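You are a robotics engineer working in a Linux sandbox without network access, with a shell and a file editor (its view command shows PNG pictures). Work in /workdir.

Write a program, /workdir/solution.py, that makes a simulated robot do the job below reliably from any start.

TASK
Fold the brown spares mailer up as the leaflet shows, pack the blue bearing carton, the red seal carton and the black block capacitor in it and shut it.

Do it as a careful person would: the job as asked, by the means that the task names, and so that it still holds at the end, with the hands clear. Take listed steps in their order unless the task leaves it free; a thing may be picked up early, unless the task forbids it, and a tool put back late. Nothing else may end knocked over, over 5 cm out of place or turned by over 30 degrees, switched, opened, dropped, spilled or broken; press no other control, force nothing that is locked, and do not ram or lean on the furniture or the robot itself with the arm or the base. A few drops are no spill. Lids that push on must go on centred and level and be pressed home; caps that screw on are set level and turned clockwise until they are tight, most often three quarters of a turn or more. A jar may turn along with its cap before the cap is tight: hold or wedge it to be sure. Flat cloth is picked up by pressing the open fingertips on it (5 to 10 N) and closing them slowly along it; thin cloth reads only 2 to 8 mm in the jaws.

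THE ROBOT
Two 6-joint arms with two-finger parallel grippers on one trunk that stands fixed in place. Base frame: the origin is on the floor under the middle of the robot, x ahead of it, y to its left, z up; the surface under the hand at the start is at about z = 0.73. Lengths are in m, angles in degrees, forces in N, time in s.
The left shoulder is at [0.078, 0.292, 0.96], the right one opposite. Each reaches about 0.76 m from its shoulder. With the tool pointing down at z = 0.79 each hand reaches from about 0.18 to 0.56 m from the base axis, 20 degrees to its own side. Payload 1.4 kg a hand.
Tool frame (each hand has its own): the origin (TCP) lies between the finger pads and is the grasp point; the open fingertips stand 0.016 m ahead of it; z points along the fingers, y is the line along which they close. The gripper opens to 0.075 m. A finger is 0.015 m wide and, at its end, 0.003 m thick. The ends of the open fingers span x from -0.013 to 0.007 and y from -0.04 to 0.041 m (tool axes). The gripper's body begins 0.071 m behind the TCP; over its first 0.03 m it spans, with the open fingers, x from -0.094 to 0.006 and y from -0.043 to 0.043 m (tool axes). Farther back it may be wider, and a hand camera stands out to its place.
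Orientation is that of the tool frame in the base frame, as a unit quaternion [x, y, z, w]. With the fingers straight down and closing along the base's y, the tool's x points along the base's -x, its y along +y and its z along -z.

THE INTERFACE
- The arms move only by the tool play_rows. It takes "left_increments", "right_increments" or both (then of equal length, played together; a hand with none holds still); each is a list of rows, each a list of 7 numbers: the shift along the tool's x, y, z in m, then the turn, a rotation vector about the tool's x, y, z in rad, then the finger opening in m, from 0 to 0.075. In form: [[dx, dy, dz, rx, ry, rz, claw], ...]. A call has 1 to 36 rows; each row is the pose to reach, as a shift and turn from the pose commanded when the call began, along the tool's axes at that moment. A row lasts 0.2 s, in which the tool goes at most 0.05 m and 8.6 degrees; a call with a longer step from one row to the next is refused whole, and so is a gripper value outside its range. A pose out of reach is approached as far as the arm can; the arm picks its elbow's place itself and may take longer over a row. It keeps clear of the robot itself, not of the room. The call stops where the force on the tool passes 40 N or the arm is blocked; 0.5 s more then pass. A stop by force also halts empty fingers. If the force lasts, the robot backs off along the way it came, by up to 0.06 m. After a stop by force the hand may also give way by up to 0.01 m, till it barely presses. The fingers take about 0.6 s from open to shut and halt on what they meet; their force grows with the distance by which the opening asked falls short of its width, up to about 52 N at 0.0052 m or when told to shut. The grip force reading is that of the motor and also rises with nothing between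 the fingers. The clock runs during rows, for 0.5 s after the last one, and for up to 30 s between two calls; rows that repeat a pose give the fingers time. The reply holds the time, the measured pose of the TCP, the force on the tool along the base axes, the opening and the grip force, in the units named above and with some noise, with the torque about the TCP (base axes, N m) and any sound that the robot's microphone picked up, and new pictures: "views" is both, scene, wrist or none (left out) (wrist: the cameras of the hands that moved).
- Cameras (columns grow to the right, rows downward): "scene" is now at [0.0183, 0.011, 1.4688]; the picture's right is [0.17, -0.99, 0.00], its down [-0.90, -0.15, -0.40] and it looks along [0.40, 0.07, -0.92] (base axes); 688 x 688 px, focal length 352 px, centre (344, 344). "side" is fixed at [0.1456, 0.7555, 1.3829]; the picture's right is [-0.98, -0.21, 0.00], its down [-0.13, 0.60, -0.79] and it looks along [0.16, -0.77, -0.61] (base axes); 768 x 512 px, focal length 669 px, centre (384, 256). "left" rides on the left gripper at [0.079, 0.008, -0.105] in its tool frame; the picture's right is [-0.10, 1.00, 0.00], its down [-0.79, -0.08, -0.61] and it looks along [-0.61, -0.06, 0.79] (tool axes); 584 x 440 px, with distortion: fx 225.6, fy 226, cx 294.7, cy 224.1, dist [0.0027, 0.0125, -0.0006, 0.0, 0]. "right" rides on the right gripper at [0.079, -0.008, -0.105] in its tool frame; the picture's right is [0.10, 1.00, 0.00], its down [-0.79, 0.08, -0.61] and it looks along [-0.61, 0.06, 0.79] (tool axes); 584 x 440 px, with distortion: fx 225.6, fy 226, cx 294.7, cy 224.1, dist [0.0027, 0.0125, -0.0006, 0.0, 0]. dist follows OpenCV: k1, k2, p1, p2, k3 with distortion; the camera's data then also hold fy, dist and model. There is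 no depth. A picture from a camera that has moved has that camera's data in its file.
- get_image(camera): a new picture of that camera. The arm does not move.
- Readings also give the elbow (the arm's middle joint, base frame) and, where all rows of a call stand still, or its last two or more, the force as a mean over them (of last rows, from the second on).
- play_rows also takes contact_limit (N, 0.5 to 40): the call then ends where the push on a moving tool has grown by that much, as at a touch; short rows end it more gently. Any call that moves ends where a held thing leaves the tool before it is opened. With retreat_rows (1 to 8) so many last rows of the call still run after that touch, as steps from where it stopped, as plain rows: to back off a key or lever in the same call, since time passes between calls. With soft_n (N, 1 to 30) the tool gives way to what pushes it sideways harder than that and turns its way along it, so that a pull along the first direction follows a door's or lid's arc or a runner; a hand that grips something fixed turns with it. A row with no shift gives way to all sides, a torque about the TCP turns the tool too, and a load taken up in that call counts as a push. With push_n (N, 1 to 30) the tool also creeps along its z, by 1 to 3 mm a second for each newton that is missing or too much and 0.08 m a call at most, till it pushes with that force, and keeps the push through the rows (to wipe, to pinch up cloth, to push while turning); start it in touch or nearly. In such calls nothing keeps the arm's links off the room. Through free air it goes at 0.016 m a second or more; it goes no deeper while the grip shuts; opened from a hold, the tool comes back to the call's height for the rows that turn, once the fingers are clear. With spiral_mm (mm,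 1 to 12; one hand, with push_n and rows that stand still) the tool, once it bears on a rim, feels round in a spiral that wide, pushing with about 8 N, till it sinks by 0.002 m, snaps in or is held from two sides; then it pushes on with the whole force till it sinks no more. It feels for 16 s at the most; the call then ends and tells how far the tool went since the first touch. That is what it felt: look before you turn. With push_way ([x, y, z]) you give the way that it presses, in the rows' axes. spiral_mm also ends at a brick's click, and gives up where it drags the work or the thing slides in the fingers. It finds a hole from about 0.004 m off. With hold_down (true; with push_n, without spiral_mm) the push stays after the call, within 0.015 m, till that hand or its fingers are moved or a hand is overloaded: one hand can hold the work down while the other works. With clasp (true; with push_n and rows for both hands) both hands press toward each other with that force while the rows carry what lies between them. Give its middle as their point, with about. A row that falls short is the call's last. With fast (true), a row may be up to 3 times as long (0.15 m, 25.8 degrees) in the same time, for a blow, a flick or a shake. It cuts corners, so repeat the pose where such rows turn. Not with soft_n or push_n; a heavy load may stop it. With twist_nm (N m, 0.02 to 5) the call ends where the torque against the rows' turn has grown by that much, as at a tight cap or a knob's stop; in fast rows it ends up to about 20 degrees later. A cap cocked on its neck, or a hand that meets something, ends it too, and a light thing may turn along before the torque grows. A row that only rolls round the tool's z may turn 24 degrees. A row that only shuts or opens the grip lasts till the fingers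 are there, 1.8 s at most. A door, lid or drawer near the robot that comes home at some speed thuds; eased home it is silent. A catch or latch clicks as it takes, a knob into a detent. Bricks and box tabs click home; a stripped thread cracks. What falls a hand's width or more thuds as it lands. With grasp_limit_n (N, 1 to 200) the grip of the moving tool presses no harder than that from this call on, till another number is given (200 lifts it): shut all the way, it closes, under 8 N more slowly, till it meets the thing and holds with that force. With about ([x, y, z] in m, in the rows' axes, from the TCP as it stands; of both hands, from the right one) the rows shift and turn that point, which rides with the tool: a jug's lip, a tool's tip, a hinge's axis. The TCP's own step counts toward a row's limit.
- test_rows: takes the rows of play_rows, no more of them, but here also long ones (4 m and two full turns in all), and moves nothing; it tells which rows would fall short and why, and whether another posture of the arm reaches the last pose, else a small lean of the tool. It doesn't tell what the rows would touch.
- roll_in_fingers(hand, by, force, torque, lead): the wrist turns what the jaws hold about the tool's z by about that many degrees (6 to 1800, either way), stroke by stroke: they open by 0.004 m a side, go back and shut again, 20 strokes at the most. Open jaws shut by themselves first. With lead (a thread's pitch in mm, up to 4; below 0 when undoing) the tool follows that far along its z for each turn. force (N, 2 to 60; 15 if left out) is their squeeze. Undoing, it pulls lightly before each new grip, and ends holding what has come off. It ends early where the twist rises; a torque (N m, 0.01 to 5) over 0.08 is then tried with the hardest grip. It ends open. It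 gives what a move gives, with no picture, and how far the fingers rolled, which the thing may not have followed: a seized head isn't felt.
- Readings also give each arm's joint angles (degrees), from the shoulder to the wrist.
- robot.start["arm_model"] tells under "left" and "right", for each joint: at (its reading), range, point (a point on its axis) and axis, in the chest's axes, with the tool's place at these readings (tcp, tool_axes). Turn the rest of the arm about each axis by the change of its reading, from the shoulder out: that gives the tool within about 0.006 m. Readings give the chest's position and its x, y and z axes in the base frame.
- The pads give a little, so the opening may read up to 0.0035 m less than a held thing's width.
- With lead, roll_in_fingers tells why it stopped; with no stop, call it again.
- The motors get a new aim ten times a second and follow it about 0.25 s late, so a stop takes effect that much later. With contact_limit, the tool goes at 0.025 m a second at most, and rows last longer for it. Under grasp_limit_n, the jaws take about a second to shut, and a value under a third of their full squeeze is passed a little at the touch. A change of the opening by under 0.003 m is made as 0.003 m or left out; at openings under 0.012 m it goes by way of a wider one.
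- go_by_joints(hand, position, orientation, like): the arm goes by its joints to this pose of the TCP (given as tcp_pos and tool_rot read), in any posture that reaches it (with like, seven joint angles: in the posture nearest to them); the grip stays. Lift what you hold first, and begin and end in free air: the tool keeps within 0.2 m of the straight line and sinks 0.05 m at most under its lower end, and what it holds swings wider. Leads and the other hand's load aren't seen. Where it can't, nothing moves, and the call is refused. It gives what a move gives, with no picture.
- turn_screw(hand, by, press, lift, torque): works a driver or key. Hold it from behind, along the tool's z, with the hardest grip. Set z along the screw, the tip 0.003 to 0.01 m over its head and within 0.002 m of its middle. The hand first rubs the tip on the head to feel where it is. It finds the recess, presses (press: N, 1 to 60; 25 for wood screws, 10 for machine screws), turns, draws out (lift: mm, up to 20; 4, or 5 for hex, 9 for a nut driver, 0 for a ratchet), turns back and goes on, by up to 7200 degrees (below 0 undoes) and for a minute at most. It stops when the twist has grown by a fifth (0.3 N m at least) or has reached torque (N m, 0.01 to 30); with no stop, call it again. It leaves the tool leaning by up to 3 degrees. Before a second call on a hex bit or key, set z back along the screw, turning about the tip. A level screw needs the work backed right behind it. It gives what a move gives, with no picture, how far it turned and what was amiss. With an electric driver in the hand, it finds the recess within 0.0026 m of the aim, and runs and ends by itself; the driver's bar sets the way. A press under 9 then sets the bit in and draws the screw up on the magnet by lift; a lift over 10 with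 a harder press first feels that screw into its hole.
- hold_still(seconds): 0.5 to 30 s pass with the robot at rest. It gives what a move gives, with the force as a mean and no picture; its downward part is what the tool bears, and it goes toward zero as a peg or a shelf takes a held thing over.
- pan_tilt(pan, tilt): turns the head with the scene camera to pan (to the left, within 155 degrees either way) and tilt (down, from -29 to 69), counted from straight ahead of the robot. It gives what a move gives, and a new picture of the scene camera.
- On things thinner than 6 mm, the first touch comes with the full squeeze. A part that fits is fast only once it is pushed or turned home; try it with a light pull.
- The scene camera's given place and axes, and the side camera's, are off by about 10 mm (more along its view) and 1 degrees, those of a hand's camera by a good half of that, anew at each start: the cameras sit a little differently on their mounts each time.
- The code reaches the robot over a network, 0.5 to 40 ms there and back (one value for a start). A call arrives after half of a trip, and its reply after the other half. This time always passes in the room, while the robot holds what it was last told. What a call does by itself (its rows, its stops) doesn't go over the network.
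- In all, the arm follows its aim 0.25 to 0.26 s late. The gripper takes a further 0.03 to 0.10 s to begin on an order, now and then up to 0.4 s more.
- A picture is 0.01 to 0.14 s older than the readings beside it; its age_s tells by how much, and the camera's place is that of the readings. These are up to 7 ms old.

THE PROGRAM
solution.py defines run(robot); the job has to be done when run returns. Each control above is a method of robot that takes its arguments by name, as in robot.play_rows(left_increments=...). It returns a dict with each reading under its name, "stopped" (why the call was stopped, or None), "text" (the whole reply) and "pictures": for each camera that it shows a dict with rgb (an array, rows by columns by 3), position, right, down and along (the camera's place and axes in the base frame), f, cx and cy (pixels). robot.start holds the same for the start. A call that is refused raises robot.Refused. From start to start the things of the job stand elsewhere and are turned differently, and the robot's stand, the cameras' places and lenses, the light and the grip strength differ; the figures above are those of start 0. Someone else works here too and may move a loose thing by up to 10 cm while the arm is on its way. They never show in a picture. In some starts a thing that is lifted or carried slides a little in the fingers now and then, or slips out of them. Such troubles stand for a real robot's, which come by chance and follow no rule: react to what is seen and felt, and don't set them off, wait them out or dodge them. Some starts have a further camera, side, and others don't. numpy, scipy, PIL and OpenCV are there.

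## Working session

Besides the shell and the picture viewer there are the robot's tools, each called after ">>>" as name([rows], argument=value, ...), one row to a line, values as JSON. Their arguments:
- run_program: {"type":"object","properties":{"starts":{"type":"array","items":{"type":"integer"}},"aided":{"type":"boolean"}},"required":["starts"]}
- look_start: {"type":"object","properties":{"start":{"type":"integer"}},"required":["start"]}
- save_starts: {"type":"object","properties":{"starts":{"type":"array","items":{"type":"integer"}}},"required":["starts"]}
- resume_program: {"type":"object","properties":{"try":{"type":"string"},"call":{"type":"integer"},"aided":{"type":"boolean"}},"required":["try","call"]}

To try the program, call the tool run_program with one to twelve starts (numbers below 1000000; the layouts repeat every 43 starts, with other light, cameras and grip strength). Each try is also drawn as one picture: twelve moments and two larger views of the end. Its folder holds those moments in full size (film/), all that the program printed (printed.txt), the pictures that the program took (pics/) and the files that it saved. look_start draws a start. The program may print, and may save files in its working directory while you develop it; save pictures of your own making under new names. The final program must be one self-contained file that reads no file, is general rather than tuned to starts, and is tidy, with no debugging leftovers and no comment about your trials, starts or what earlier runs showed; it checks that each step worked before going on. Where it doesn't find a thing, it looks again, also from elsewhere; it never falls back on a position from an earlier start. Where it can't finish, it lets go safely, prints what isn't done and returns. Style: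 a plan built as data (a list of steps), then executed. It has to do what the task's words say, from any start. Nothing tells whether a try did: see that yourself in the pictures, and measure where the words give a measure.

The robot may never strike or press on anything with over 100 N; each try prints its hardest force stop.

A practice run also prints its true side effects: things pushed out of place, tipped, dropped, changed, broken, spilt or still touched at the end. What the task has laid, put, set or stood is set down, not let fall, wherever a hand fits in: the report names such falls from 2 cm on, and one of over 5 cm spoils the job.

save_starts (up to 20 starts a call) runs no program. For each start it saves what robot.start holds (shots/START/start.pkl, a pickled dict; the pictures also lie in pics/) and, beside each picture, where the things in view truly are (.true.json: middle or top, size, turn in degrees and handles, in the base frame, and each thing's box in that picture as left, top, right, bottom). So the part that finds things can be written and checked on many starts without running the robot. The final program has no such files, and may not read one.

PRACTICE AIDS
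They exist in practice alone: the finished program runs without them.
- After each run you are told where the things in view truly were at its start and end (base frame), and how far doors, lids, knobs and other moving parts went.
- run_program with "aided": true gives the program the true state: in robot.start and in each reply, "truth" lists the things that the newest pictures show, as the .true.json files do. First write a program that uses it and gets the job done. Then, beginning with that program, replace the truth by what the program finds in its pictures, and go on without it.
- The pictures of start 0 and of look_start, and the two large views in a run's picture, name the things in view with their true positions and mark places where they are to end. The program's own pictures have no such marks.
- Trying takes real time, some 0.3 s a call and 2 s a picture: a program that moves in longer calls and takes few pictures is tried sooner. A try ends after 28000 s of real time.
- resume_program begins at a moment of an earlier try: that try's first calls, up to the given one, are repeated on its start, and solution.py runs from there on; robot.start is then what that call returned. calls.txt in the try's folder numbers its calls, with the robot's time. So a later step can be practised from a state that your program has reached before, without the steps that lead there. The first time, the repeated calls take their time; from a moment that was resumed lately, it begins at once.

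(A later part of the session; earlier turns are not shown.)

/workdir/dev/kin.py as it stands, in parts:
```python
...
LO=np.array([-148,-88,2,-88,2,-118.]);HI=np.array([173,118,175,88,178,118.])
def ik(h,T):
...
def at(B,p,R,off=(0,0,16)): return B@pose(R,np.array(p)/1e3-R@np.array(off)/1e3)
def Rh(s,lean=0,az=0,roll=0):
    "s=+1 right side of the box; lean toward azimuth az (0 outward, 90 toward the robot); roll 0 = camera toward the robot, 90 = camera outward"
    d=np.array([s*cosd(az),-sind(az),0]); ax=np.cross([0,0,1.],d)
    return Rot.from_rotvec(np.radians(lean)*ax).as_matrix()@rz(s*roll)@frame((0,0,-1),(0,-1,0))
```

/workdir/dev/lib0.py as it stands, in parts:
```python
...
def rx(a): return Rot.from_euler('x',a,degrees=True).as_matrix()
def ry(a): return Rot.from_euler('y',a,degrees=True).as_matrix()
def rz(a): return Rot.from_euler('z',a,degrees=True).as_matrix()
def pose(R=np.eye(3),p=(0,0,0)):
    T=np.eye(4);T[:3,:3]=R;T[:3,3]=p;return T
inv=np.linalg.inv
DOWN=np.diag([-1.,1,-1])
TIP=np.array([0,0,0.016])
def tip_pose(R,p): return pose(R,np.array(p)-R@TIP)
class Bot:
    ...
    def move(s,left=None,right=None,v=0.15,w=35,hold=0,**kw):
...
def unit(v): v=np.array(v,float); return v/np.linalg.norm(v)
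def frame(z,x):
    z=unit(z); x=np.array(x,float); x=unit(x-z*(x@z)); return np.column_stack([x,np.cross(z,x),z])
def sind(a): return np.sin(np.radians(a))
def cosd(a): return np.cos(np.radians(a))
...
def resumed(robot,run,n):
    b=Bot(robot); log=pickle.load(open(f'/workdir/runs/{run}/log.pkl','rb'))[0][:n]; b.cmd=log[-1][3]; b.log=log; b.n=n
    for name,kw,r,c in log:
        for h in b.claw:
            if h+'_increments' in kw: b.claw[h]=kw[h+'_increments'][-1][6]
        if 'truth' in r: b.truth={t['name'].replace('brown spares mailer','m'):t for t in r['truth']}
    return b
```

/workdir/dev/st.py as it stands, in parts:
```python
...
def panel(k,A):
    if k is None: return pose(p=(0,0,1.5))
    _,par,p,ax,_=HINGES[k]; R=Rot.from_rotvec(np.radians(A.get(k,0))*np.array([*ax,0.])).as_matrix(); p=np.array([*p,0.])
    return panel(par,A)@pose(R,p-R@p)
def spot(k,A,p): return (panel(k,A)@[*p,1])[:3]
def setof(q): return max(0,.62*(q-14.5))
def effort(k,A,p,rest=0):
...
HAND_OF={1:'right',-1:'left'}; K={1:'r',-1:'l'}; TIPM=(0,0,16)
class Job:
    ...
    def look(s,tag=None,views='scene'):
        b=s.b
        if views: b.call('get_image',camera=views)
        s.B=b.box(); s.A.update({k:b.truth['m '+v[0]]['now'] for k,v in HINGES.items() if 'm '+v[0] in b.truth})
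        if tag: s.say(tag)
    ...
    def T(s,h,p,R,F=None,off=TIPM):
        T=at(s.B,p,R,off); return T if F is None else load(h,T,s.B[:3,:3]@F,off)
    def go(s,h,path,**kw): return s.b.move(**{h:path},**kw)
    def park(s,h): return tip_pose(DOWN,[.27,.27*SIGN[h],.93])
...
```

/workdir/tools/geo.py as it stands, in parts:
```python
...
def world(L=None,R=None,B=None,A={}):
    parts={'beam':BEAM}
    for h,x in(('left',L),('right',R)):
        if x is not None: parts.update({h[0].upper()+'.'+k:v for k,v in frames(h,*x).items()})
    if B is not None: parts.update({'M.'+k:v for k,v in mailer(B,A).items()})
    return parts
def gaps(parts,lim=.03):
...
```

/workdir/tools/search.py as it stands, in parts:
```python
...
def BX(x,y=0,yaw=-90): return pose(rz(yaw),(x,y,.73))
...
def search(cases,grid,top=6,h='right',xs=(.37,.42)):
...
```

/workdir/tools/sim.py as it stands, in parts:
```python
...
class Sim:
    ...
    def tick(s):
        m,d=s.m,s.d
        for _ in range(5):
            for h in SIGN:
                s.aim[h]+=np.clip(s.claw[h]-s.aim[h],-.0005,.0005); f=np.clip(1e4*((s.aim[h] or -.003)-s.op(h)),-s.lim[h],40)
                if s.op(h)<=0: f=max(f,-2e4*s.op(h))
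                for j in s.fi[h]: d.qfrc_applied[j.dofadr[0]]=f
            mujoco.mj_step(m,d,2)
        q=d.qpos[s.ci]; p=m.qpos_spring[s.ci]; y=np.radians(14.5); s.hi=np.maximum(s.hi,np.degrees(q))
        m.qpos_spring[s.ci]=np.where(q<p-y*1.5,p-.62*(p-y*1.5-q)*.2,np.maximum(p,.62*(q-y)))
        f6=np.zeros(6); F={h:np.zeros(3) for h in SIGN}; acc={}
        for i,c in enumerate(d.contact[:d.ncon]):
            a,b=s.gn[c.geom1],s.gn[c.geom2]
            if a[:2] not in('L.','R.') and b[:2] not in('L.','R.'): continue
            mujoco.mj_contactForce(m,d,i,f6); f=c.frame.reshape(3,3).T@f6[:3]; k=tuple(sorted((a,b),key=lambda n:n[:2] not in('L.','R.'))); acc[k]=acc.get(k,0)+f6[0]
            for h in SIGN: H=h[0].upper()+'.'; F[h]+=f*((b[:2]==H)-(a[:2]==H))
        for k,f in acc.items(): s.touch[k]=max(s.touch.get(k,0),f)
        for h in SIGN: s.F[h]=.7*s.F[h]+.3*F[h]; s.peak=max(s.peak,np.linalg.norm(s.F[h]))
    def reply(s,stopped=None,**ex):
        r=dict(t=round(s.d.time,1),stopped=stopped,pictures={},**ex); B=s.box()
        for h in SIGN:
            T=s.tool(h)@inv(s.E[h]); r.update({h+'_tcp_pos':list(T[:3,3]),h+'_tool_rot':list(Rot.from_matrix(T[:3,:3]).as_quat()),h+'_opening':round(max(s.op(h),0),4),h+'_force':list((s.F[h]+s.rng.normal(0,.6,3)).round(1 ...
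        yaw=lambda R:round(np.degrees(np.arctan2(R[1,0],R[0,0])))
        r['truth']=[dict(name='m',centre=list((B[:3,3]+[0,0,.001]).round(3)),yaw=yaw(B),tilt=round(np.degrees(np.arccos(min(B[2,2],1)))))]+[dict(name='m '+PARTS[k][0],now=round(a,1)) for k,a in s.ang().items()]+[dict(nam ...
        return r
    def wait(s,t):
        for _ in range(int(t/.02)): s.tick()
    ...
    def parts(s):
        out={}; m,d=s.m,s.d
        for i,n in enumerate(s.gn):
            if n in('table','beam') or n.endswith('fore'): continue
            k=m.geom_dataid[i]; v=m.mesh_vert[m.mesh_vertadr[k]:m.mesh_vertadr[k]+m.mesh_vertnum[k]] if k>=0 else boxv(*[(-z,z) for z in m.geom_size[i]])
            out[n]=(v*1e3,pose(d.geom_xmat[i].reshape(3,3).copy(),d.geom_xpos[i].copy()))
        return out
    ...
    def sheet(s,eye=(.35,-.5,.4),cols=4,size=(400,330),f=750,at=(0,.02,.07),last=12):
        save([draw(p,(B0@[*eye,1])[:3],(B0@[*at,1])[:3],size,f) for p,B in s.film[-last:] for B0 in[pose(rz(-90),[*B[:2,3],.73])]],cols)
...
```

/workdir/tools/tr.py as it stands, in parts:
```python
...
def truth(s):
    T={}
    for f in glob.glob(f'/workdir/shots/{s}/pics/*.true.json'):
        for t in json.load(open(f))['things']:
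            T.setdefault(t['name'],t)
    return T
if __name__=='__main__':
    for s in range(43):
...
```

```bash
cd /workdir && cat >> dev/st.py <<'E'
    def grip_for(s,h,c,yaw,square):
        best=None
        for t in (0,10,20,30,38,45):
            for k in range(0,360,90 if square else 180):
                for dy in ((0,) if t<20 else (0,-15,15,-30,30,-45,45)):
                    R=rz(yaw+k+dy)@ry(t)@DOWN; T=tip_pose(R,[c[0],c[1],.7335+.007*sind(t)+0]); ok=1e9
                    for up in (0,.05):
                        q,L=ik(h,pose(p=(0,0,up))@T); m=np.minimum(q-LO,HI-q); m[2]=99; ok=min(ok,m.min(),(.514-L)*1e3)
                    cost=t+abs(dy)+abs(q[5])*.05
                    if ok>5 and (best is None or cost<best[0]): best=(cost,T,t,dy)
        return best
    def pick(s,h,name):
        it=s.b.truth[name]; _,T,t,dy=s.grip_for(h,it['centre'],it['yaw'],'carton' in name); print('pick',name,t,dy,ik(h,T)[0].round())
        s.go(h,[(pose(p=(0,0,.05))@T,.075)]); s.go(h,T,v=.08); s.go(h,(None,0.),grasp_limit_n=9); print(s.b.r[h+'_opening'],s.b.r[h+'_finger_force']); return T,t
    def pack(s,g,name,x):
        h=HAND_OF[g]; T,t=s.pick(h,name)
        if t:
            c=(T@[*TIP,1])[:3]; o=np.array([.06,-.3*g,c[2]]); D=pose(p=unit(c-o)*(.42-np.linalg.norm(c-o)))@T
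            s.go(h,[pose(p=(0,0,.012))@T,pose(p=(0,0,.012))@D,D]); s.go(h,(None,.075)); s.go(h,[pose(p=(0,0,.06))@D,s.park(h)]); s.look(); T,t=s.pick(h,name)
        R=Rh(g,0,0,90); w=s.b.r[h+'_opening']
        s.go(h,[pose(p=(0,0,.1))@T,s.T(h,(g*190,-10,100),R),s.T(h,(x,-10,100),R),s.T(h,(x,0,70),R)]); s.go(h,s.T(h,(x,0,6),R),v=.06); s.look('in')
        s.go(h,(None,w+.008)); s.go(h,[s.T(h,(x,0,70),R),s.T(h,(x,-15,100),R),s.T(h,(g*190,-20,110),R),s.park(h)]); s.look('out')
        it=s.b.truth.get(name); print(it and ((inv(s.B)@[*it['centre'],1])[:3]*1e3).round(), it and (it['yaw'],it['tilt']))
    def wing_grip(s,g,a,lid=0,d=30,u=62,phi=50,back=0,F=0):
        P=panel('w'+K[g],{'b':90,'lid':lid,'w'+K[g]:a}); z=P[:3,:3]@[-g*sind(phi),-cosd(phi),0]; x=P[:3,:3]@[g*cosd(phi),-sind(phi),0]
        return s.T(HAND_OF[g],(P@[g*(82.2+d),114.5+u,0,1])[:3]-back*z,frame(z,x),(0,0,-F))
    def both(s,f,**kw): return s.b.move(left=f(-1),right=f(1),**kw)
    def twist(s,top=80):
        s.both(lambda g:[(s.wing_grip(g,0,back=90),.04),s.wing_grip(g,0)]); s.look('at wings'); s.both(lambda g:(None,0.),grasp_limit_n=200); s.look('wings held')
        s.both(lambda g:[s.wing_grip(g,a) for a in np.linspace(0,top,5)[1:]],hold=1); s.look('twisted')
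        s.both(lambda g:[s.wing_grip(g,top*.58)]); s.both(lambda g:(None,.025)); s.both(lambda g:s.wing_grip(g,top*.58,back=60)); s.look('wings rest')
    def vee(s,g,d,f,op,u=58,phi=60):
        "front finger's pad d outward of the wing's hinge and f before the lid"
        return (s.T(HAND_OF[g],(g*(82.2+d),51.6-f,64.5+u),Rh(g,phi,0,90),None,(0,g*op*500,16)),op)
    def squeeze(s):
        s.both(lambda g:[s.vee(g,70,10,.05),s.vee(g,36,10,.05)]); s.look('behind wings')
        s.both(lambda g:[s.vee(g,d,f,.05) for d,f in((20,26),(0,32),(-18,28),(-30,22))],v=.06); s.look('pushed')
        s.both(lambda g:s.vee(g,-32,5,.004),v=.03); s.both(lambda g:(None,0.)); print(s.b.r['left_opening'],s.b.r['right_opening']); s.look('squeezed')
        s.both(lambda g:s.vee(g,-30,22,.04),v=.05); s.both(lambda g:[s.vee(g,0,30,.05),s.vee(g,70,30,.05)],v=.1); s.look('wings free')
E
cat > /tmp/t1.py <<'E'
exec(open('/workdir/tools/sim.py').read()); Bot.save=lambda s:None; exec(open('/workdir/dev/st.py').read())
def formed(B=BX(.385),err=0,seed=0,**A):
    A0=dict(f=90,b=90,efl=90,efr=90,ebl=90,ebr=90,ol=90,tl=86,il=94,tr=86,ir=94); A0['or']=90
    its=[(n,(B@[x,0,0,1])[:2],0,z) for n,x,z in(('blue',-.049,(.044,.044,.017)),('red',0,(.038,.038,.02)),('cap',.047,(.032,.048,.019)))]
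    S=Sim(B,{**A0,**A},err=err,seed=seed,items=its)
    for k in A0: j=S.m.joint(k); S.m.jnt_stiffness[j.id]=30; S.m.dof_damping[j.dofadr[0]]=.2; S.m.dof_armature[j.dofadr[0]]=.002
    for n,*_ in its: S.d.qpos[S.m.jnt_qposadr[S.m.body(n).jntadr[0]]+2]+=.0032
    S.wait(.3); S.start=S.reply(); return S
if __name__=='__main__':
    S=formed(); J=Job(Bot(S)); J.twist(); J.squeeze(); S.sheet()
E
python3 /tmp/t1.py 2>&1 | sed 's/f=90 b=90//; s/e[fb][lr]=9. //g; s/[oti][lr]=[89]. //g'
```

```text
3 at wings  | 0.387 0.001 0.731 -89 0 | l[-110   52  127][0 0 0] r[114  48 127][1 1 1] 
5 wings held  lid=7 | 0.376 0.002 0.738 -90 7 | l[-111   60  127][-1 -3  2] r[114  60 128][ 1 -2  2] L.fm0|wl:55 L.fp0|wl:52 R.fm0|wr:110 R.fp0|wr:109
7 twisted  wl=77 wr=82 | 0.378 0.001 0.731 -88 0 | l[-88  23 126][ 0 -1  2] r[ 87  17 127][1 0 1] L.fm0|wl:117 L.fp0|wl:126 R.fm0|wr:113 R.fp0|wr:143
11 wings rest  wl=39 wr=42 | 0.379 0.004 0.731 -85 0 | l[-131    3  165][ 0 -1  0] r[137 -11 165][1 1 1] L.fm0|wl:134 L.fm1|wl:19 L.fp0|wl:103 L.fp1|wl:17 R.fm0|wr:121 R.fp0|wr:94
13 behind wings  wl=39 wr=42 | 0.381 0.005 0.731 -83 0 | l[-115   69  123][ 0  0 -1] r[122  60 122][ 0 -1  1] 
15 pushed  wl=116 wr=113 | 0.404 0.019 0.731 -83 0 | l[-44  29 120][-2 -1 -1] r[ 68  31 119][2 0 0] L.fm0|wl:6 L.fp1|lid:5 L.fp2|tuck:1 R.fp0|wr:6
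0.0472 0.0025
18 squeezed  wl=124 wr=178 | 0.413 0.034 0.731 -87 0 | l[-41  31 120][-1 -4  0] r[ 67  50 119][2 3 0] L.fm0|wl:76 L.fp0|lid:9 L.fp1|lid:76 L.fp1|tuck:6 L.fp2|tuck:1 R.fm0|lid:52 R.fm0|wr:2 R.fm1|lid:9 R.fm1|tuck:4 R.fm1|wr:2 R.fp0|lid:25 R.fp0|wr:28 R.fp1|lid:12 R.fp1|tuck:2 R.fp1|wr:7
21 wings free  wl=114 wr=101 | 0.425 0.145 0.731 -87 0 | l[-43  28 121][ 0  0 -2] r[262  29 122][0 0 1] L.fm0|wl:53 L.fp0|lid:8 L.fp1|lid:52 L.fp1|tuck:2 R.fm0|lid:9 R.fp0|wr:8
```

```bash
cd /workdir && cat >> dev/st.py <<'E'
    def squeeze(s):
        s.both(lambda g:[s.vee(g,70,10,.04),s.vee(g,36,10,.04)]); s.look('behind wings')
        s.both(lambda g:[s.vee(g,d,f,op) for d,f,op in((20,24,.04),(0,26,.03),(-15,20,.024),(-28,13,.017),(-32,8,.012))],v=.05); s.look('pushed')
        s.both(lambda g:(None,0.)); print(s.b.r['left_opening'],s.b.r['right_opening']); s.look('squeezed')
        s.both(lambda g:s.vee(g,-25,20,.035),v=.05); s.both(lambda g:[s.vee(g,0,30,.045),s.vee(g,70,30,.045)],v=.1); s.look('wings free')
E
sed -i 's/max(0,.62\*(q-14.5))/max(0,.56*(q-14.5))/' dev/st.py; sed -i 's/np.maximum(p,.62\*(q-y))/np.maximum(p,np.minimum(.62*(q-y),.52*q))/' tools/sim.py
python3 /tmp/t1.py 2>&1 | sed 's/f=90 b=90//; s/e[fb][lr]=9. //g; s/[oti][lr]=[89]. //g'
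```

```text
3 at wings  | 0.387 0.001 0.731 -89 0 | l[-110   52  127][0 0 0] r[114  48 127][1 1 1] 
5 wings held  lid=7 | 0.376 0.002 0.738 -90 7 | l[-111   60  127][-1 -3  2] r[114  60 128][ 1 -2  2] L.fm0|wl:55 L.fp0|wl:52 R.fm0|wr:110 R.fp0|wr:109
7 twisted  wl=77 wr=82 | 0.378 0.001 0.731 -88 0 | l[-88  23 126][ 0 -1  2] r[ 87  17 127][1 0 1] L.fm0|wl:117 L.fp0|wl:126 R.fm0|wr:113 R.fp0|wr:143
11 wings rest  wl=39 wr=42 | 0.379 0.004 0.731 -85 0 | l[-131    3  165][ 0 -1  0] r[137 -11 165][1 1 1] L.fm0|wl:134 L.fm1|wl:19 L.fp0|wl:103 L.fp1|wl:17 R.fm0|wr:121 R.fp0|wr:94
13 behind wings  wl=39 wr=42 | 0.381 0.005 0.731 -83 0 | l[-115   64  123][ 0  0 -1] r[121  55 122][ 0 -1  1] 
15 pushed  lid=6 wl=160 wr=158 | 0.379 0.005 0.736 -82 6 | l[-60  53 114][-9 -2  1] r[ 65  54 115][10  0  3] L.fm0|wl:9 L.fp0|lid:10 L.fp0|wl:1 R.fm0|lid:9 R.fm0|wr:1 R.fm1|lid:4 R.fp0|wr:10
0.0025 0.0024
17 squeezed  wl=180 wr=180 | 0.38 0.007 0.731 -83 0 | l[-57  51 115][-10   1   0] r[ 63  51 116][10 -1  2] L.fm0|lid:23 L.fm0|wl:17 L.fm1|lid:18 L.fm1|tuck:9 L.fm1|wl:11 L.fm2|tuck:5 L.fp0|lid:13 L.fp0|wl:14 L.fp1|lid:14 L.fp1|tuck:7 L.fp1|wl:11 L.fp2|tuck:6 R.fm0|lid:18 R.fm0|wr:13 R.fm1|lid:17 R.fm1|tuck:5 R.fm1|wr:13 R.fp0|lid:30 R.fp0|wr:19 R.fp1|lid:13 R.fp1|tuck:5 R.fp1|wr:11
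20 wings free  wl=94 wr=94 | 0.395 0.013 0.731 -82 0 | l[-148   31  122][-1 -1  0] r[157  26 123][0 0 0] L.fm0|wl:6 L.fm1|wl:2 L.fp0|lid:3 L.fp0|wl:1 L.fp1|lid:1 L.fp1|tuck:1 L.fp1|wl:1 R.fm0|lid:3 R.fm0|wr:2 R.fm1|lid:2 R.fm1|wr:1 R.fp0|wr:7 R.fp1|wr:1
```

View /tmp/v/a.png

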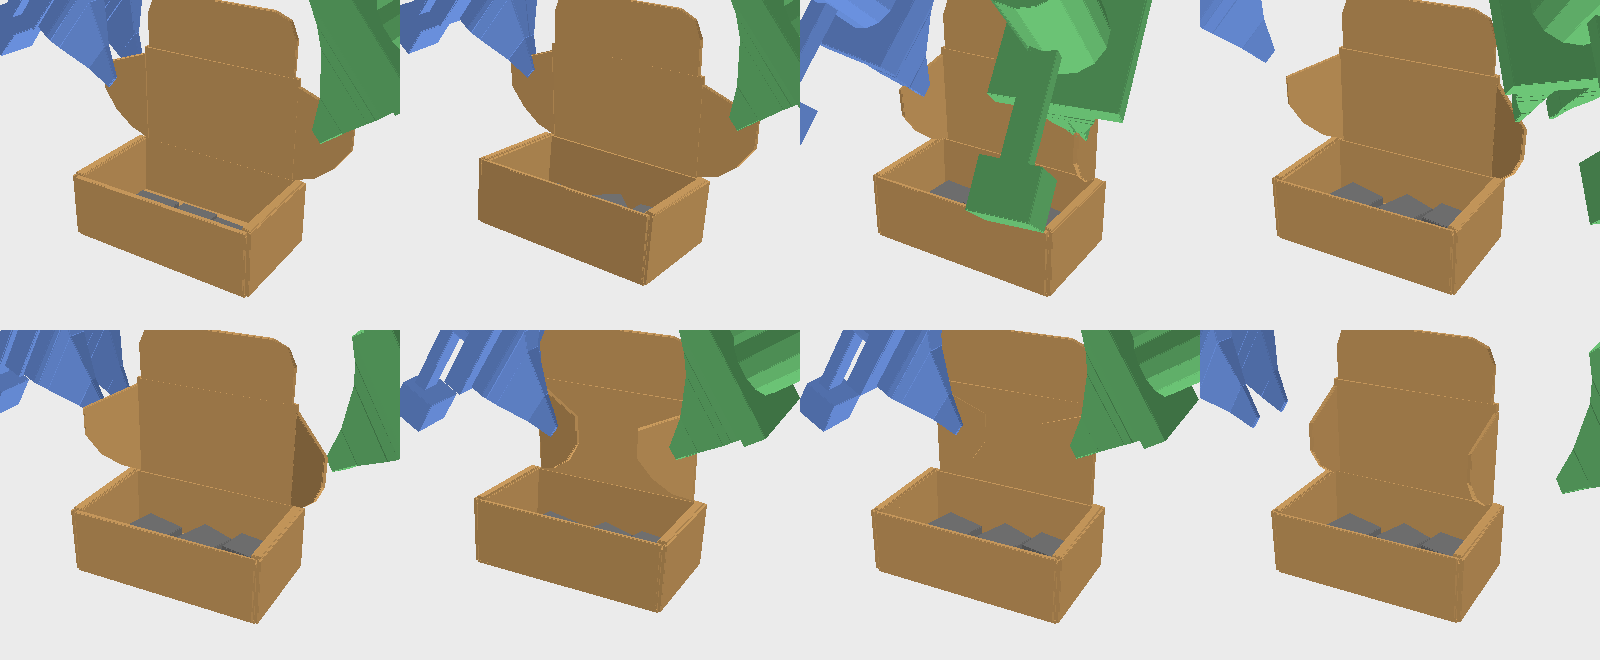

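```bash
cd /workdir && cat > dev/e22.py <<'E'
def run(robot):
    b=resumed(robot,'044_start29',223); J=Job(b)
    J.both(lambda g:(None,.075))
    J.pack(-1,'blue bearing carton',-49); J.pack(-1,'red seal carton',-2); J.pack(1,'black block capacitor',47)
    J.twist(); J.squeeze(); J.both(lambda g:J.park(HAND_OF[g])); J.look('end')
E
cat dev/lib0.py dev/kin.py dev/st.py dev/e22.py > solution.py
```

```text
(no output)
```

>>> resume_program(try="044_start29", call=223, aided=true)

```text
start 29: the program crashed; ended at 448 s after 20 calls; force stops 0; side effects: none; picture: runs/045_start29/film.png
truly, at the start (base frame, m): brown spares mailer middle [0.42, -0.002, 0.731], turned -89.0 degrees; blue bearing carton middle [0.528, 0.243, 0.738], turned 72.0 degrees; brown spares mailer inside top [0.424, -0.002, 0.733], turned -89.0 degrees; red seal carton middle [0.53, 0.33, 0.74], turned -118.0 degrees; black block capacitor middle [0.648, -0.285, 0.739], turned 131.0 degrees; brown spares mailer right front ear middle [0.341, -0.116, 0.731], turned to -0.0 degrees (shut 90.0, open 0.0); brown spares mailer right wall top middle [0.424, -0.161, 0.731], turned to -0.0 degrees (shut 90.0, open 0.0); brown spares mailer right outer wall middle [0.423, -0.127, 0.731], turned to -0.0 degrees (shut 90.0, open 0.0); brown spares mailer right inner wall middle [0.425, -0.195, 0.731], turned to -0.0 degrees (shut 90.0, open 0.0); brown spares mailer right back ear middle [0.504, -0.112, 0.731], turned to 0.0 degrees (shut 90.0, open 0.0); brown spares mailer front wall middle [0.337, -0.004, 0.731], turned to 0.0 degrees (shut 90.0, open 0.0); brown spares mailer back wall middle [0.503, 0.001, 0.731], turned to -0.0 degrees (shut 90.0, open 0.0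); brown spares mailer right lid wing middle [0.587, -0.102, 0.731], turned to 0.0 degrees (shut 90.0, open 0.0); large former block middle [0.42, 0.49, 0.736], turned -8.0 degrees; brown spares mailer left front ear middle [0.335, 0.109, 0.731], turned to -0.0 degrees (shut 90.0, open 0.0); brown spares mailer lid middle [0.584, 0.003, 0.731], turned to -0.0 degrees (shut 90.0, open 0.0)
truly, at the end (base frame, m): brown spares mailer middle [0.379, 0.005, 0.731], turned -91.0 degrees; blue bearing carton middle [0.4, 0.041, 0.741], turned 0.0 degrees; brown spares mailer inside top [0.383, 0.004, 0.733], turned -91.0 degrees; red seal carton middle [0.38, -0.003, 0.743], turned 178.0 degrees; black block capacitor middle [0.648, -0.285, 0.739], turned 131.0 degrees; brown spares mailer left lid wing middle [0.44, 0.108, 0.844], turned to -0.8 degrees (shut 90.0, open 0.0); brown spares mailer left wall top middle [0.381, 0.095, 0.795], turned to 80.4 degrees (shut 90.0, open 0.0); brown spares mailer right lid wing middle [0.435, -0.102, 0.844], turned to 0.3 degrees (shut 90.0, open 0.0); brown spares mailer right wall top middle [0.377, -0.086, 0.795], turned to 79.9 degrees (shut 90.0, open 0.0); brown spares mailer left front ear middle [0.352, 0.095, 0.762], turned to 89.5 degrees (shut 90.0, open 0.0); brown spares mailer left outer wall middle [0.381, 0.098, 0.763], turned to 89.6 degrees (shut 90.0, open 0.0); brown spares mailer left inner wall middle [0.381, 0.091, 0.765], turned to 98.9 degrees (shut 90.0, open 0.0); brown spares mailer right outer wall middle [0.377, -0.089, 0.763], turned to 89.6 degrees (shut 90.0, open 0.0); brown spares mailer right inner wall middle [0.378, -0.082, 0.765], turned to 99.3 degrees (shut 90.0, open 0.0); brown spares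 mailer left back ear middle [0.41, 0.094, 0.762], turned to 89.5 degrees (shut 90.0, open 0.0); brown spares mailer tuck flap middle [0.423, 0.004, 0.913], turned to 51.3 degrees (shut 90.0, open 0.0)
truly, parts that move: brown spares mailer right front ear turns from 90 (shut) to 0 (open) degrees: -0 at the start, -0 to 89.9 on the way, 89.5 at the end; brown spares mailer right wall top turns from 90 (shut) to 0 (open) degrees: -0 at the start, -0 to 80.4 on the way, 79.9 at the end; brown spares mailer right outer wall turns from 90 (shut) to 0 (open) degrees: -0 at the start, -0 to 90.4 on the way, 89.6 at the end; brown spares mailer right inner wall turns from 90 (shut) to 0 (open) degrees: -0 at the start, -0 to 110.8 on the way, 99.3 at the end; brown spares mailer right back ear turns from 90 (shut) to 0 (open) degrees: 0 at the start, 0 to 0 on the way, 0 at the end; brown spares mailer front wall turns from 90 (shut) to 0 (open) degrees: 0 at the start, 0 to 89.2 on the way, 89.2 at the end; brown spares mailer back wall turns from 90 (shut) to 0 (open) degrees: -0 at the start, -0 to 89.6 on the way, 87.4 at the end; brown spares mailer right lid wing turns from 90 (shut) to 0 (open) degrees: 0 at the start, 0 to 0.3 on the way, 0.3 at the end
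pick blue bearing carton 0 0 [  8.  71.  46.  63.  90. -10.]
0.0439 10.8
  >> the left forearm leant on something, up to 17 N 
  >> heard click
  >> the left forearm leant on something, up to 17 N 
  >> heard click
231 in efl=89 ebl=89 ol=90 tl=80 il=99 efr=89 or=90 tr=80 ir=99 f=89 b=84 lid=-18 | 0.38 0.002 0.738 -93.0 7 | l[-39  16  12][1 1 8] r[275 -97 199][ 1 -1  0] 
  >> the left forearm leant on something, up to 4 N 
  >> the left forearm leant on something, up to 4 N 
  >> the left forearm leant on something, up to 4 N 
234 out efl=90 ebl=90 ol=90 tl=80 il=99 efr=90 or=90 tr=80 ir=99 f=89 b=84 lid=-18 | 0.375 0.004 0.731 -93.0 0 | l[-261 -118  199][0 0 0] r[277 -92 199][0 0 0] 
[-36.  20.  11.] (-3.0, 0)
pick red seal carton 0 0 [ -1.  69.  50.  61.  90. -29.]
0.0373 12.3
  >> the left forearm leant on something, up to 4 N 
  >> the left forearm leant on something, up to 4 N 
240 in efl=90 ebl=89 ol=90 tl=80 il=99 efr=90 or=90 tr=80 ir=99 f=89 b=88 lid=-18 | 0.376 0.004 0.735 -93.0 4 | l[ 2  2 10][1 0 2] r[277 -93 199][0 0 0] 
  >> the left forearm leant on something, up to 4 N 
243 out efl=90 ebl=90 ol=90 tl=80 il=99 efr=90 or=90 tr=80 ir=99 f=89 b=88 lid=-18 | 0.379 0.005 0.731 -91.0 0 | l[-263 -113  199][0 1 0] r[ 275 -105  199][0 0 0] 
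[ 8.  1. 13.] (178.0, 0)
Traceback (most recent call last):
  File "solution.py", line 328, in run
    J.pack(-1,'blue bearing carton',-49); J.pack(-1,'red seal carton',-2); J.pack(1,'black block capacitor',47)
                                                                           ~~~~~~^^^^^^^^^^^^^^^^^^^^^^^^^^^^^^
  File "solution.py", line 296, in pack
    h=HAND_OF[g]; T,t=s.pick(h,name)
                      ~~~~~~^^^^^^^^
  File "solution.py", line 293, in pick
    it=s.b.truth[name]; _,T,t,dy=s.grip_for(h,it['centre'],it['yaw'],'carton' in name); print('pick',name,t,dy,ik(h,T)[0].round())
                        ^^^^^^^^
TypeError: cannot unpack non-iterable NoneType object
```

```bash
cd /workdir && sed -i 's/R=rz(yaw+k+dy)@ry(t)@DOWN/R=rz(yaw+k+dy)@ry(-t)@DOWN/' dev/st.py && cat > /tmp/t2.py <<'E'
exec(open('/workdir/tools/search.py').read())
A0=dict(f=90,b=90,efl=90,efr=90,ebl=90,ebr=90,ol=90,tl=86,il=94,tr=86,ir=94); A0['or']=90
for bx in (.385,.34):
  for lid in (0,-18,-28,-38):
    for tilt in (0,4):
      o=f'{bx} lid {lid} tilt {tilt}: '
      for x,op in((-49,.05),(-2,.044),(47,.038)):
        B=BX(bx); w=(99,)
        for z in (6,30,60,100):
            T=at(B,(x,0,z),rx(tilt)@Rh(-1,0,0,90)); g=gaps(world((T,op),None,B,{**A0,'lid':lid}),.04)
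            g={k:v for k,v in g.items() if k[1] in('M.lid','M.tuck','M.wl','M.wr')}
            if g: k=min(g,key=g.get); w=min(w,(round(g[k]*1e3),z,*k))
        o+=f' {w}'
      print(o)
E
python3 /tmp/t2.py
```

```text
0.385 lid 0 tilt 0:  (-40, 6, 'L.m5', 'M.tuck') (-20, 6, 'L.m5', 'M.tuck') (0, 6, 'L.plate', 'M.lid')
0.385 lid 0 tilt 4:  (-26, 6, 'L.m5', 'M.tuck') (-9, 6, 'L.m5', 'M.tuck') (0, 30, 'L.fp1', 'M.lid')
0.385 lid -18 tilt 0:  (-2, 6, 'L.m5', 'M.tuck') (0, 6, 'L.fp2', 'M.lid') (0, 6, 'L.fp2', 'M.lid')
0.385 lid -18 tilt 4:  (0, 30, 'L.fp2', 'M.lid') (12, 6, 'L.fp2', 'M.lid') (0, 6, 'L.plate', 'M.lid')
0.385 lid -28 tilt 0:  (4, 6, 'L.fp2', 'M.lid') (0, 6, 'L.fp2', 'M.lid') (0, 6, 'L.fp2', 'M.wr')
0.385 lid -28 tilt 4:  (0, 6, 'L.fp3', 'M.lid') (0, 6, 'L.fp2', 'M.lid') (0, 6, 'L.fp3', 'M.wr')
0.385 lid -38 tilt 0:  (0, 6, 'L.m5', 'M.lid') (0, 60, 'L.fp0', 'M.lid') (10, 6, 'L.fp2', 'M.lid')
0.385 lid -38 tilt 4:  (10, 6, 'L.fp2', 'M.lid') (0, 6, 'L.fp3', 'M.wr') (0, 6, 'L.fp2', 'M.lid')
0.34 lid 0 tilt 0:  (-36, 6, 'L.m5', 'M.tuck') (-16, 6, 'L.m5', 'M.tuck') (0, 6, 'L.plate', 'M.lid')
0.34 lid 0 tilt 4:  (-23, 6, 'L.m5', 'M.tuck') (-4, 6, 'L.m5', 'M.tuck') (0, 30, 'L.fp1', 'M.lid')
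0.34 lid -18 tilt 0:  (0, 30, 'L.fp1', 'M.lid') (0, 6, 'L.fp2', 'M.lid') (0, 6, 'L.fp2', 'M.lid')
0.34 lid -18 tilt 4:  (0, 6, 'L.plate', 'M.lid') (12, 6, 'L.fp2', 'M.lid') (0, 60, 'L.fp0', 'M.lid')
0.34 lid -28 tilt 0:  (0, 60, 'L.plate', 'M.lid') (0, 60, 'L.fp1', 'M.lid') (0, 6, 'L.fp2', 'M.wr')
0.34 lid -28 tilt 4:  (0, 30, 'L.fp2', 'M.lid') (0, 30, 'L.fp2', 'M.lid') (0, 6, 'L.fp2', 'M.lid')
0.34 lid -38 tilt 0:  (5, 6, 'L.fp2', 'M.lid') (0, 6, 'L.fp2', 'M.lid') (10, 6, 'L.fp2', 'M.lid')
0.34 lid -38 tilt 4:  (0, 6, 'L.plate', 'M.lid') (12, 6, 'L.fp2', 'M.lid') (15, 6, 'L.fp2', 'M.lid')
```

```bash
cd /workdir && cat >> tools/geo.py <<'E'
_D=np.random.default_rng(0).normal(size=(1500,3)); _D/=np.linalg.norm(_D,axis=1)[:,None]; _N={}
def _hull(v,T):
    k=v.tobytes()
    if k not in _N: _N[k]=np.unique(ConvexHull(v).equations[:,:3].round(4),axis=0)
    P=(v/1e3)@T[:3,:3].T+T[:3,3]; c=P.mean(0); return P,_N[k]@T[:3,:3].T,c,np.linalg.norm(P-c,axis=1).max()
def gaps(parts,lim=.03):
    H={k:_hull(*v) for k,v in parts.items()}; out={}
    for a,(P,n,c,r) in H.items():
        if a[:2] not in('L.','R.'): continue
        if P[:,2].min()-.73<lim and not a.endswith('0'): out[(a,'table')]=P[:,2].min()-.73
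        for b,(Q,m,e,q) in H.items():
            if b[:2]==a[:2] or b[:2]=='L.' or (b=='beam' and a.endswith('upper')) or np.linalg.norm(c-e)>r+q+lim: continue
            D=np.vstack([n,-m]); x=((Q@D.T).min(0)-(P@D.T).max(0)).max()
            if x<lim: x=max(x,((Q@_D.T).min(0)-(P@_D.T).max(0)).max())
            if x<lim: out[(a,b)]=x
    return out
E
python3 /tmp/t2.py | head -8
cat >> dev/st.py <<'E'
    def vee(s,g,d,f,op,lid=0,u=54,phi=72,F=0):
        "front finger's pad d outward of the wing's hinge and f before the lid"
        P=panel('lid',{'b':90,'lid':lid})
        return (s.T(HAND_OF[g],(P@[g*(82.2+d),114.5+u,f,1])[:3],rx(lid)@Rh(g,phi,0,90),(0,0,-F),(0,g*op*500,16)),op)
    def twist(s,top=80,end=-5):
        L=s.A['lid']+s.A['b']-90
        s.both(lambda g:[(s.wing_grip(g,0,L,back=90),.04),s.wing_grip(g,0,L)]); s.look('at wings'); s.both(lambda g:(None,0.),grasp_limit_n=200); s.look('wings held')
        s.both(lambda g:[s.wing_grip(g,top*u,L+(end-L)*u,F=2) for u in (.25,.5,.75,1)],hold=1); s.look('twisted')
        s.both(lambda g:[s.wing_grip(g,top*.58,end-5)]); s.both(lambda g:(None,.025)); s.both(lambda g:s.wing_grip(g,top*.58,end-5,back=60)); s.look('wings rest')
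    def squeeze(s,top=55):
        L=s.A['lid']+s.A['b']-90
        s.both(lambda g:[s.vee(g,70,10,.04,L),s.vee(g,36,10,.04,L)]); s.look('behind wings')
        s.both(lambda g:[s.vee(g,d,f,op,L) for d,f,op in((20,24,.04),(0,26,.03),(-15,20,.024),(-26,13,.017),(-28,8,.012))],v=.05); s.look('pushed')
        s.both(lambda g:(None,0.)); print(s.b.r['left_opening'],s.b.r['right_opening']); s.look('squeezed')
        s.both(lambda g:[s.vee(g,-28,3,0.,a,F=2) for a in np.linspace(L,top,5)[1:]],v=.06); s.look('lid forward')
        s.both(lambda g:[s.vee(g,-22,18,.03,top-12),s.vee(g,0,22,.04,top-15),s.vee(g,70,22,.04,top-15)],v=.06); s.look('wings free')
E
cat > /tmp/t3.py <<'E'
exec(open('/tmp/t1.py').read().split('if __name__')[0])
S=formed(lid=-18,tuck=51); J=Job(Bot(S)); J.twist(); J.squeeze(); S.sheet()
E
python3 /tmp/t3.py 2>&1 | sed 's/f=90 b=90//; s/e[fb][lr]=9. //g; s/[oti][lr]=[89]. //g'
```

```text
0.385 lid 0 tilt 0:  (-40, 6, 'L.m5', 'M.tuck') (-20, 6, 'L.m5', 'M.tuck') (0, 6, 'L.plate', 'M.lid')
0.385 lid 0 tilt 4:  (-26, 6, 'L.m5', 'M.tuck') (-9, 6, 'L.m5', 'M.tuck') (6, 6, 'L.plate', 'M.lid')
0.385 lid -18 tilt 0:  (-2, 6, 'L.m5', 'M.tuck') (7, 6, 'L.fp2', 'M.lid') (9, 6, 'L.plate', 'M.lid')
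0.385 lid -18 tilt 4:  (10, 6, 'L.fp1', 'M.lid') (12, 6, 'L.fp1', 'M.lid') (15, 6, 'L.fp2', 'M.lid')
0.385 lid -28 tilt 0:  (4, 6, 'L.fp2', 'M.lid') (7, 6, 'L.fp2', 'M.lid') (10, 6, 'L.fp2', 'M.lid')
0.385 lid -28 tilt 4:  (10, 6, 'L.fp1', 'M.lid') (12, 6, 'L.fp2', 'M.lid') (15, 6, 'L.fp2', 'M.lid')
0.385 lid -38 tilt 0:  (5, 6, 'L.fp2', 'M.lid') (7, 6, 'L.fp2', 'M.lid') (10, 6, 'L.fp2', 'M.lid')
0.385 lid -38 tilt 4:  (10, 6, 'L.fp1', 'M.lid') (12, 6, 'L.fp2', 'M.lid') (15, 6, 'L.fp2', 'M.lid')
  >> left hand out of reach row 14 (array([  0.9425,  53.8178,  48.6347,  95.074 ,  39.7077, -88.6017]), np.float64(0.4925860597498717))
STOP None [('left hand out of reach', 'row 14 (array([  0.9425,  53.8178,  48.6347,  95.074 ,  39.7077, -88.6017]), np.float64(0.4925860597498717))')]
  >> left hand out of reach row 14 (array([  0.9425,  53.8178,  48.6347,  95.074 ,  39.7077, -88.6017]), np.float64(0.4925860597498717))
3 at wings  lid=-19 tuck=51 | 0.387 0.001 0.731 -89 0 | l[-183   78  180][0 0 0] r[188  72 180][1 1 1] 
5 wings held  lid=-19 tuck=51 | 0.388 0.002 0.731 -88 0 | l[-181   80  181][-1  1  0] r[190  67 181][ 0 -1  0] 
7 twisted  lid=-18 tuck=51 | 0.39 0.003 0.731 -87 0 | l[-88  23 126][1 0 1] r[ 91  20 126][0 0 0] 
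11 wings rest  lid=-19 tuck=51 | 0.392 0.004 0.731 -85 0 | l[-133   18  174][ 0 -1  0] r[136   8 174][1 1 1] 
  >> right hand out of reach row 8 (array([   0.306 ,   66.7745,   51.995 ,   92.3774,   19.8384, -103.1618]), np.float64(0.48784054268522015))
STOP None [('right hand out of reach', 'row 8 (array([   0.306 ,   66.7745,   51.995 ,   92.3774,   19.8384, -103.1618]), np.float64(0.48784054268522015))')]
  >> right hand out of reach row 8 (array([   0.306 ,   66.7745,   51.995 ,   92.3774,   19.8384, -103.1618]), np.float64(0.48784054268522015))
13 behind wings  lid=-19 tuck=51 | 0.393 0.005 0.731 -85 0 | l[-148   70  120][ 0  0 -1] r[150  68 120][ 0 -1  1] 
15 pushed  lid=-18 tuck=51 | 0.394 0.006 0.731 -84 0 | l[-53  67 117][-1 -1  0] r[ 57  65 117][0 0 0] L.fm1|tuck:1 R.fm0|lid:1
0.0027 0.0027
17 squeezed  lid=-19 tuck=38 | 0.391 0.006 0.732 -85 0 | l[-54  69 117][-3  1  0] r[ 57  69 117][ 3 -1 -1] L.fm0|lid:5 L.fm1|lid:4 L.fm1|tuck:51 L.fm1|wl:4 L.fm2|wl:4 L.fm3|wl:2 L.fp0|lid:18 L.fp1|lid:40 L.fp1|tuck:3 L.fp1|wl:11 L.fp2|wl:6 L.fp3|wl:4 R.fm0|lid:13 R.fm0|wr:8 R.fm1|lid:16 R.fm1|wr:11 R.fm2|wr:10 R.fm3|wr:7 R.fp0|lid:16 R.fp0|wr:8 R.fp1|lid:13 R.fp1|wr:10 R.fp2|wr:10 R.fp3|wr:8
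  >> left hand out of reach row 12 (array([ 20.1808,  43.8303, 154.7719, -91.4469,  41.3951, -67.6535]), np.float64(0.17264648116947398))
STOP None [('left hand out of reach', 'row 12 (array([ 20.1808,  43.8303, 154.7719, -91.4469,  41.3951, -67.6535]), np.float64(0.17264648116947398))')]
  >> left hand out of reach row 12 (array([ 20.1808,  43.8303, 154.7719, -91.4469,  41.3951, -67.6535]), np.float64(0.17264648116947398))
19 lid forward f=90 b=89 lid=51 tuck=43 | 0.39 0.007 0.731 -85 0 | l[-54  11 100][-8  0  2] r[ 57  11 100][6 0 5] L.fm0|lid:15 L.fm1|lid:12 L.fm1|tuck:51 L.fm1|wl:7 L.fm2|wl:7 L.fm3|wl:6 L.fp0|lid:21 L.fp1|lid:26 L.fp1|tuck:2 L.fp1|wl:10 L.fp2|wl:8 L.fp3|wl:6 R.fm0|lid:13 R.fm0|wr:8 R.fm1|lid:14 R.fm1|wr:11 R.fm2|wr:10 R.fm3|wr:7 R.fp0|lid:16 R.fp0|wr:8 R.fp1|lid:13 R.fp1|wr:10 R.fp2|wr:10 R.fp3|wr:8
21 wings free  lid=24 tuck=51 | 0.389 0.006 0.731 -85 0 | l[-154   13   96][ 0  0 -1] r[151  13  98][0 0 1] L.fm0|lid:1 L.fm1|lid:3 L.fm1|tuck:16 L.fm1|wl:2 L.fm2|wl:1 L.fp0|lid:4 L.fp0|wl:1 L.fp1|wl:1 L.fp2|wl:1 L.fp3|wl:1 R.fm0|lid:1 R.fm0|wr:1 R.fm1|lid:2 R.fm1|wr:2 R.fm2|wr:1 R.fm3|wr:1 R.fp0|lid:3 R.fp1|lid:1
```

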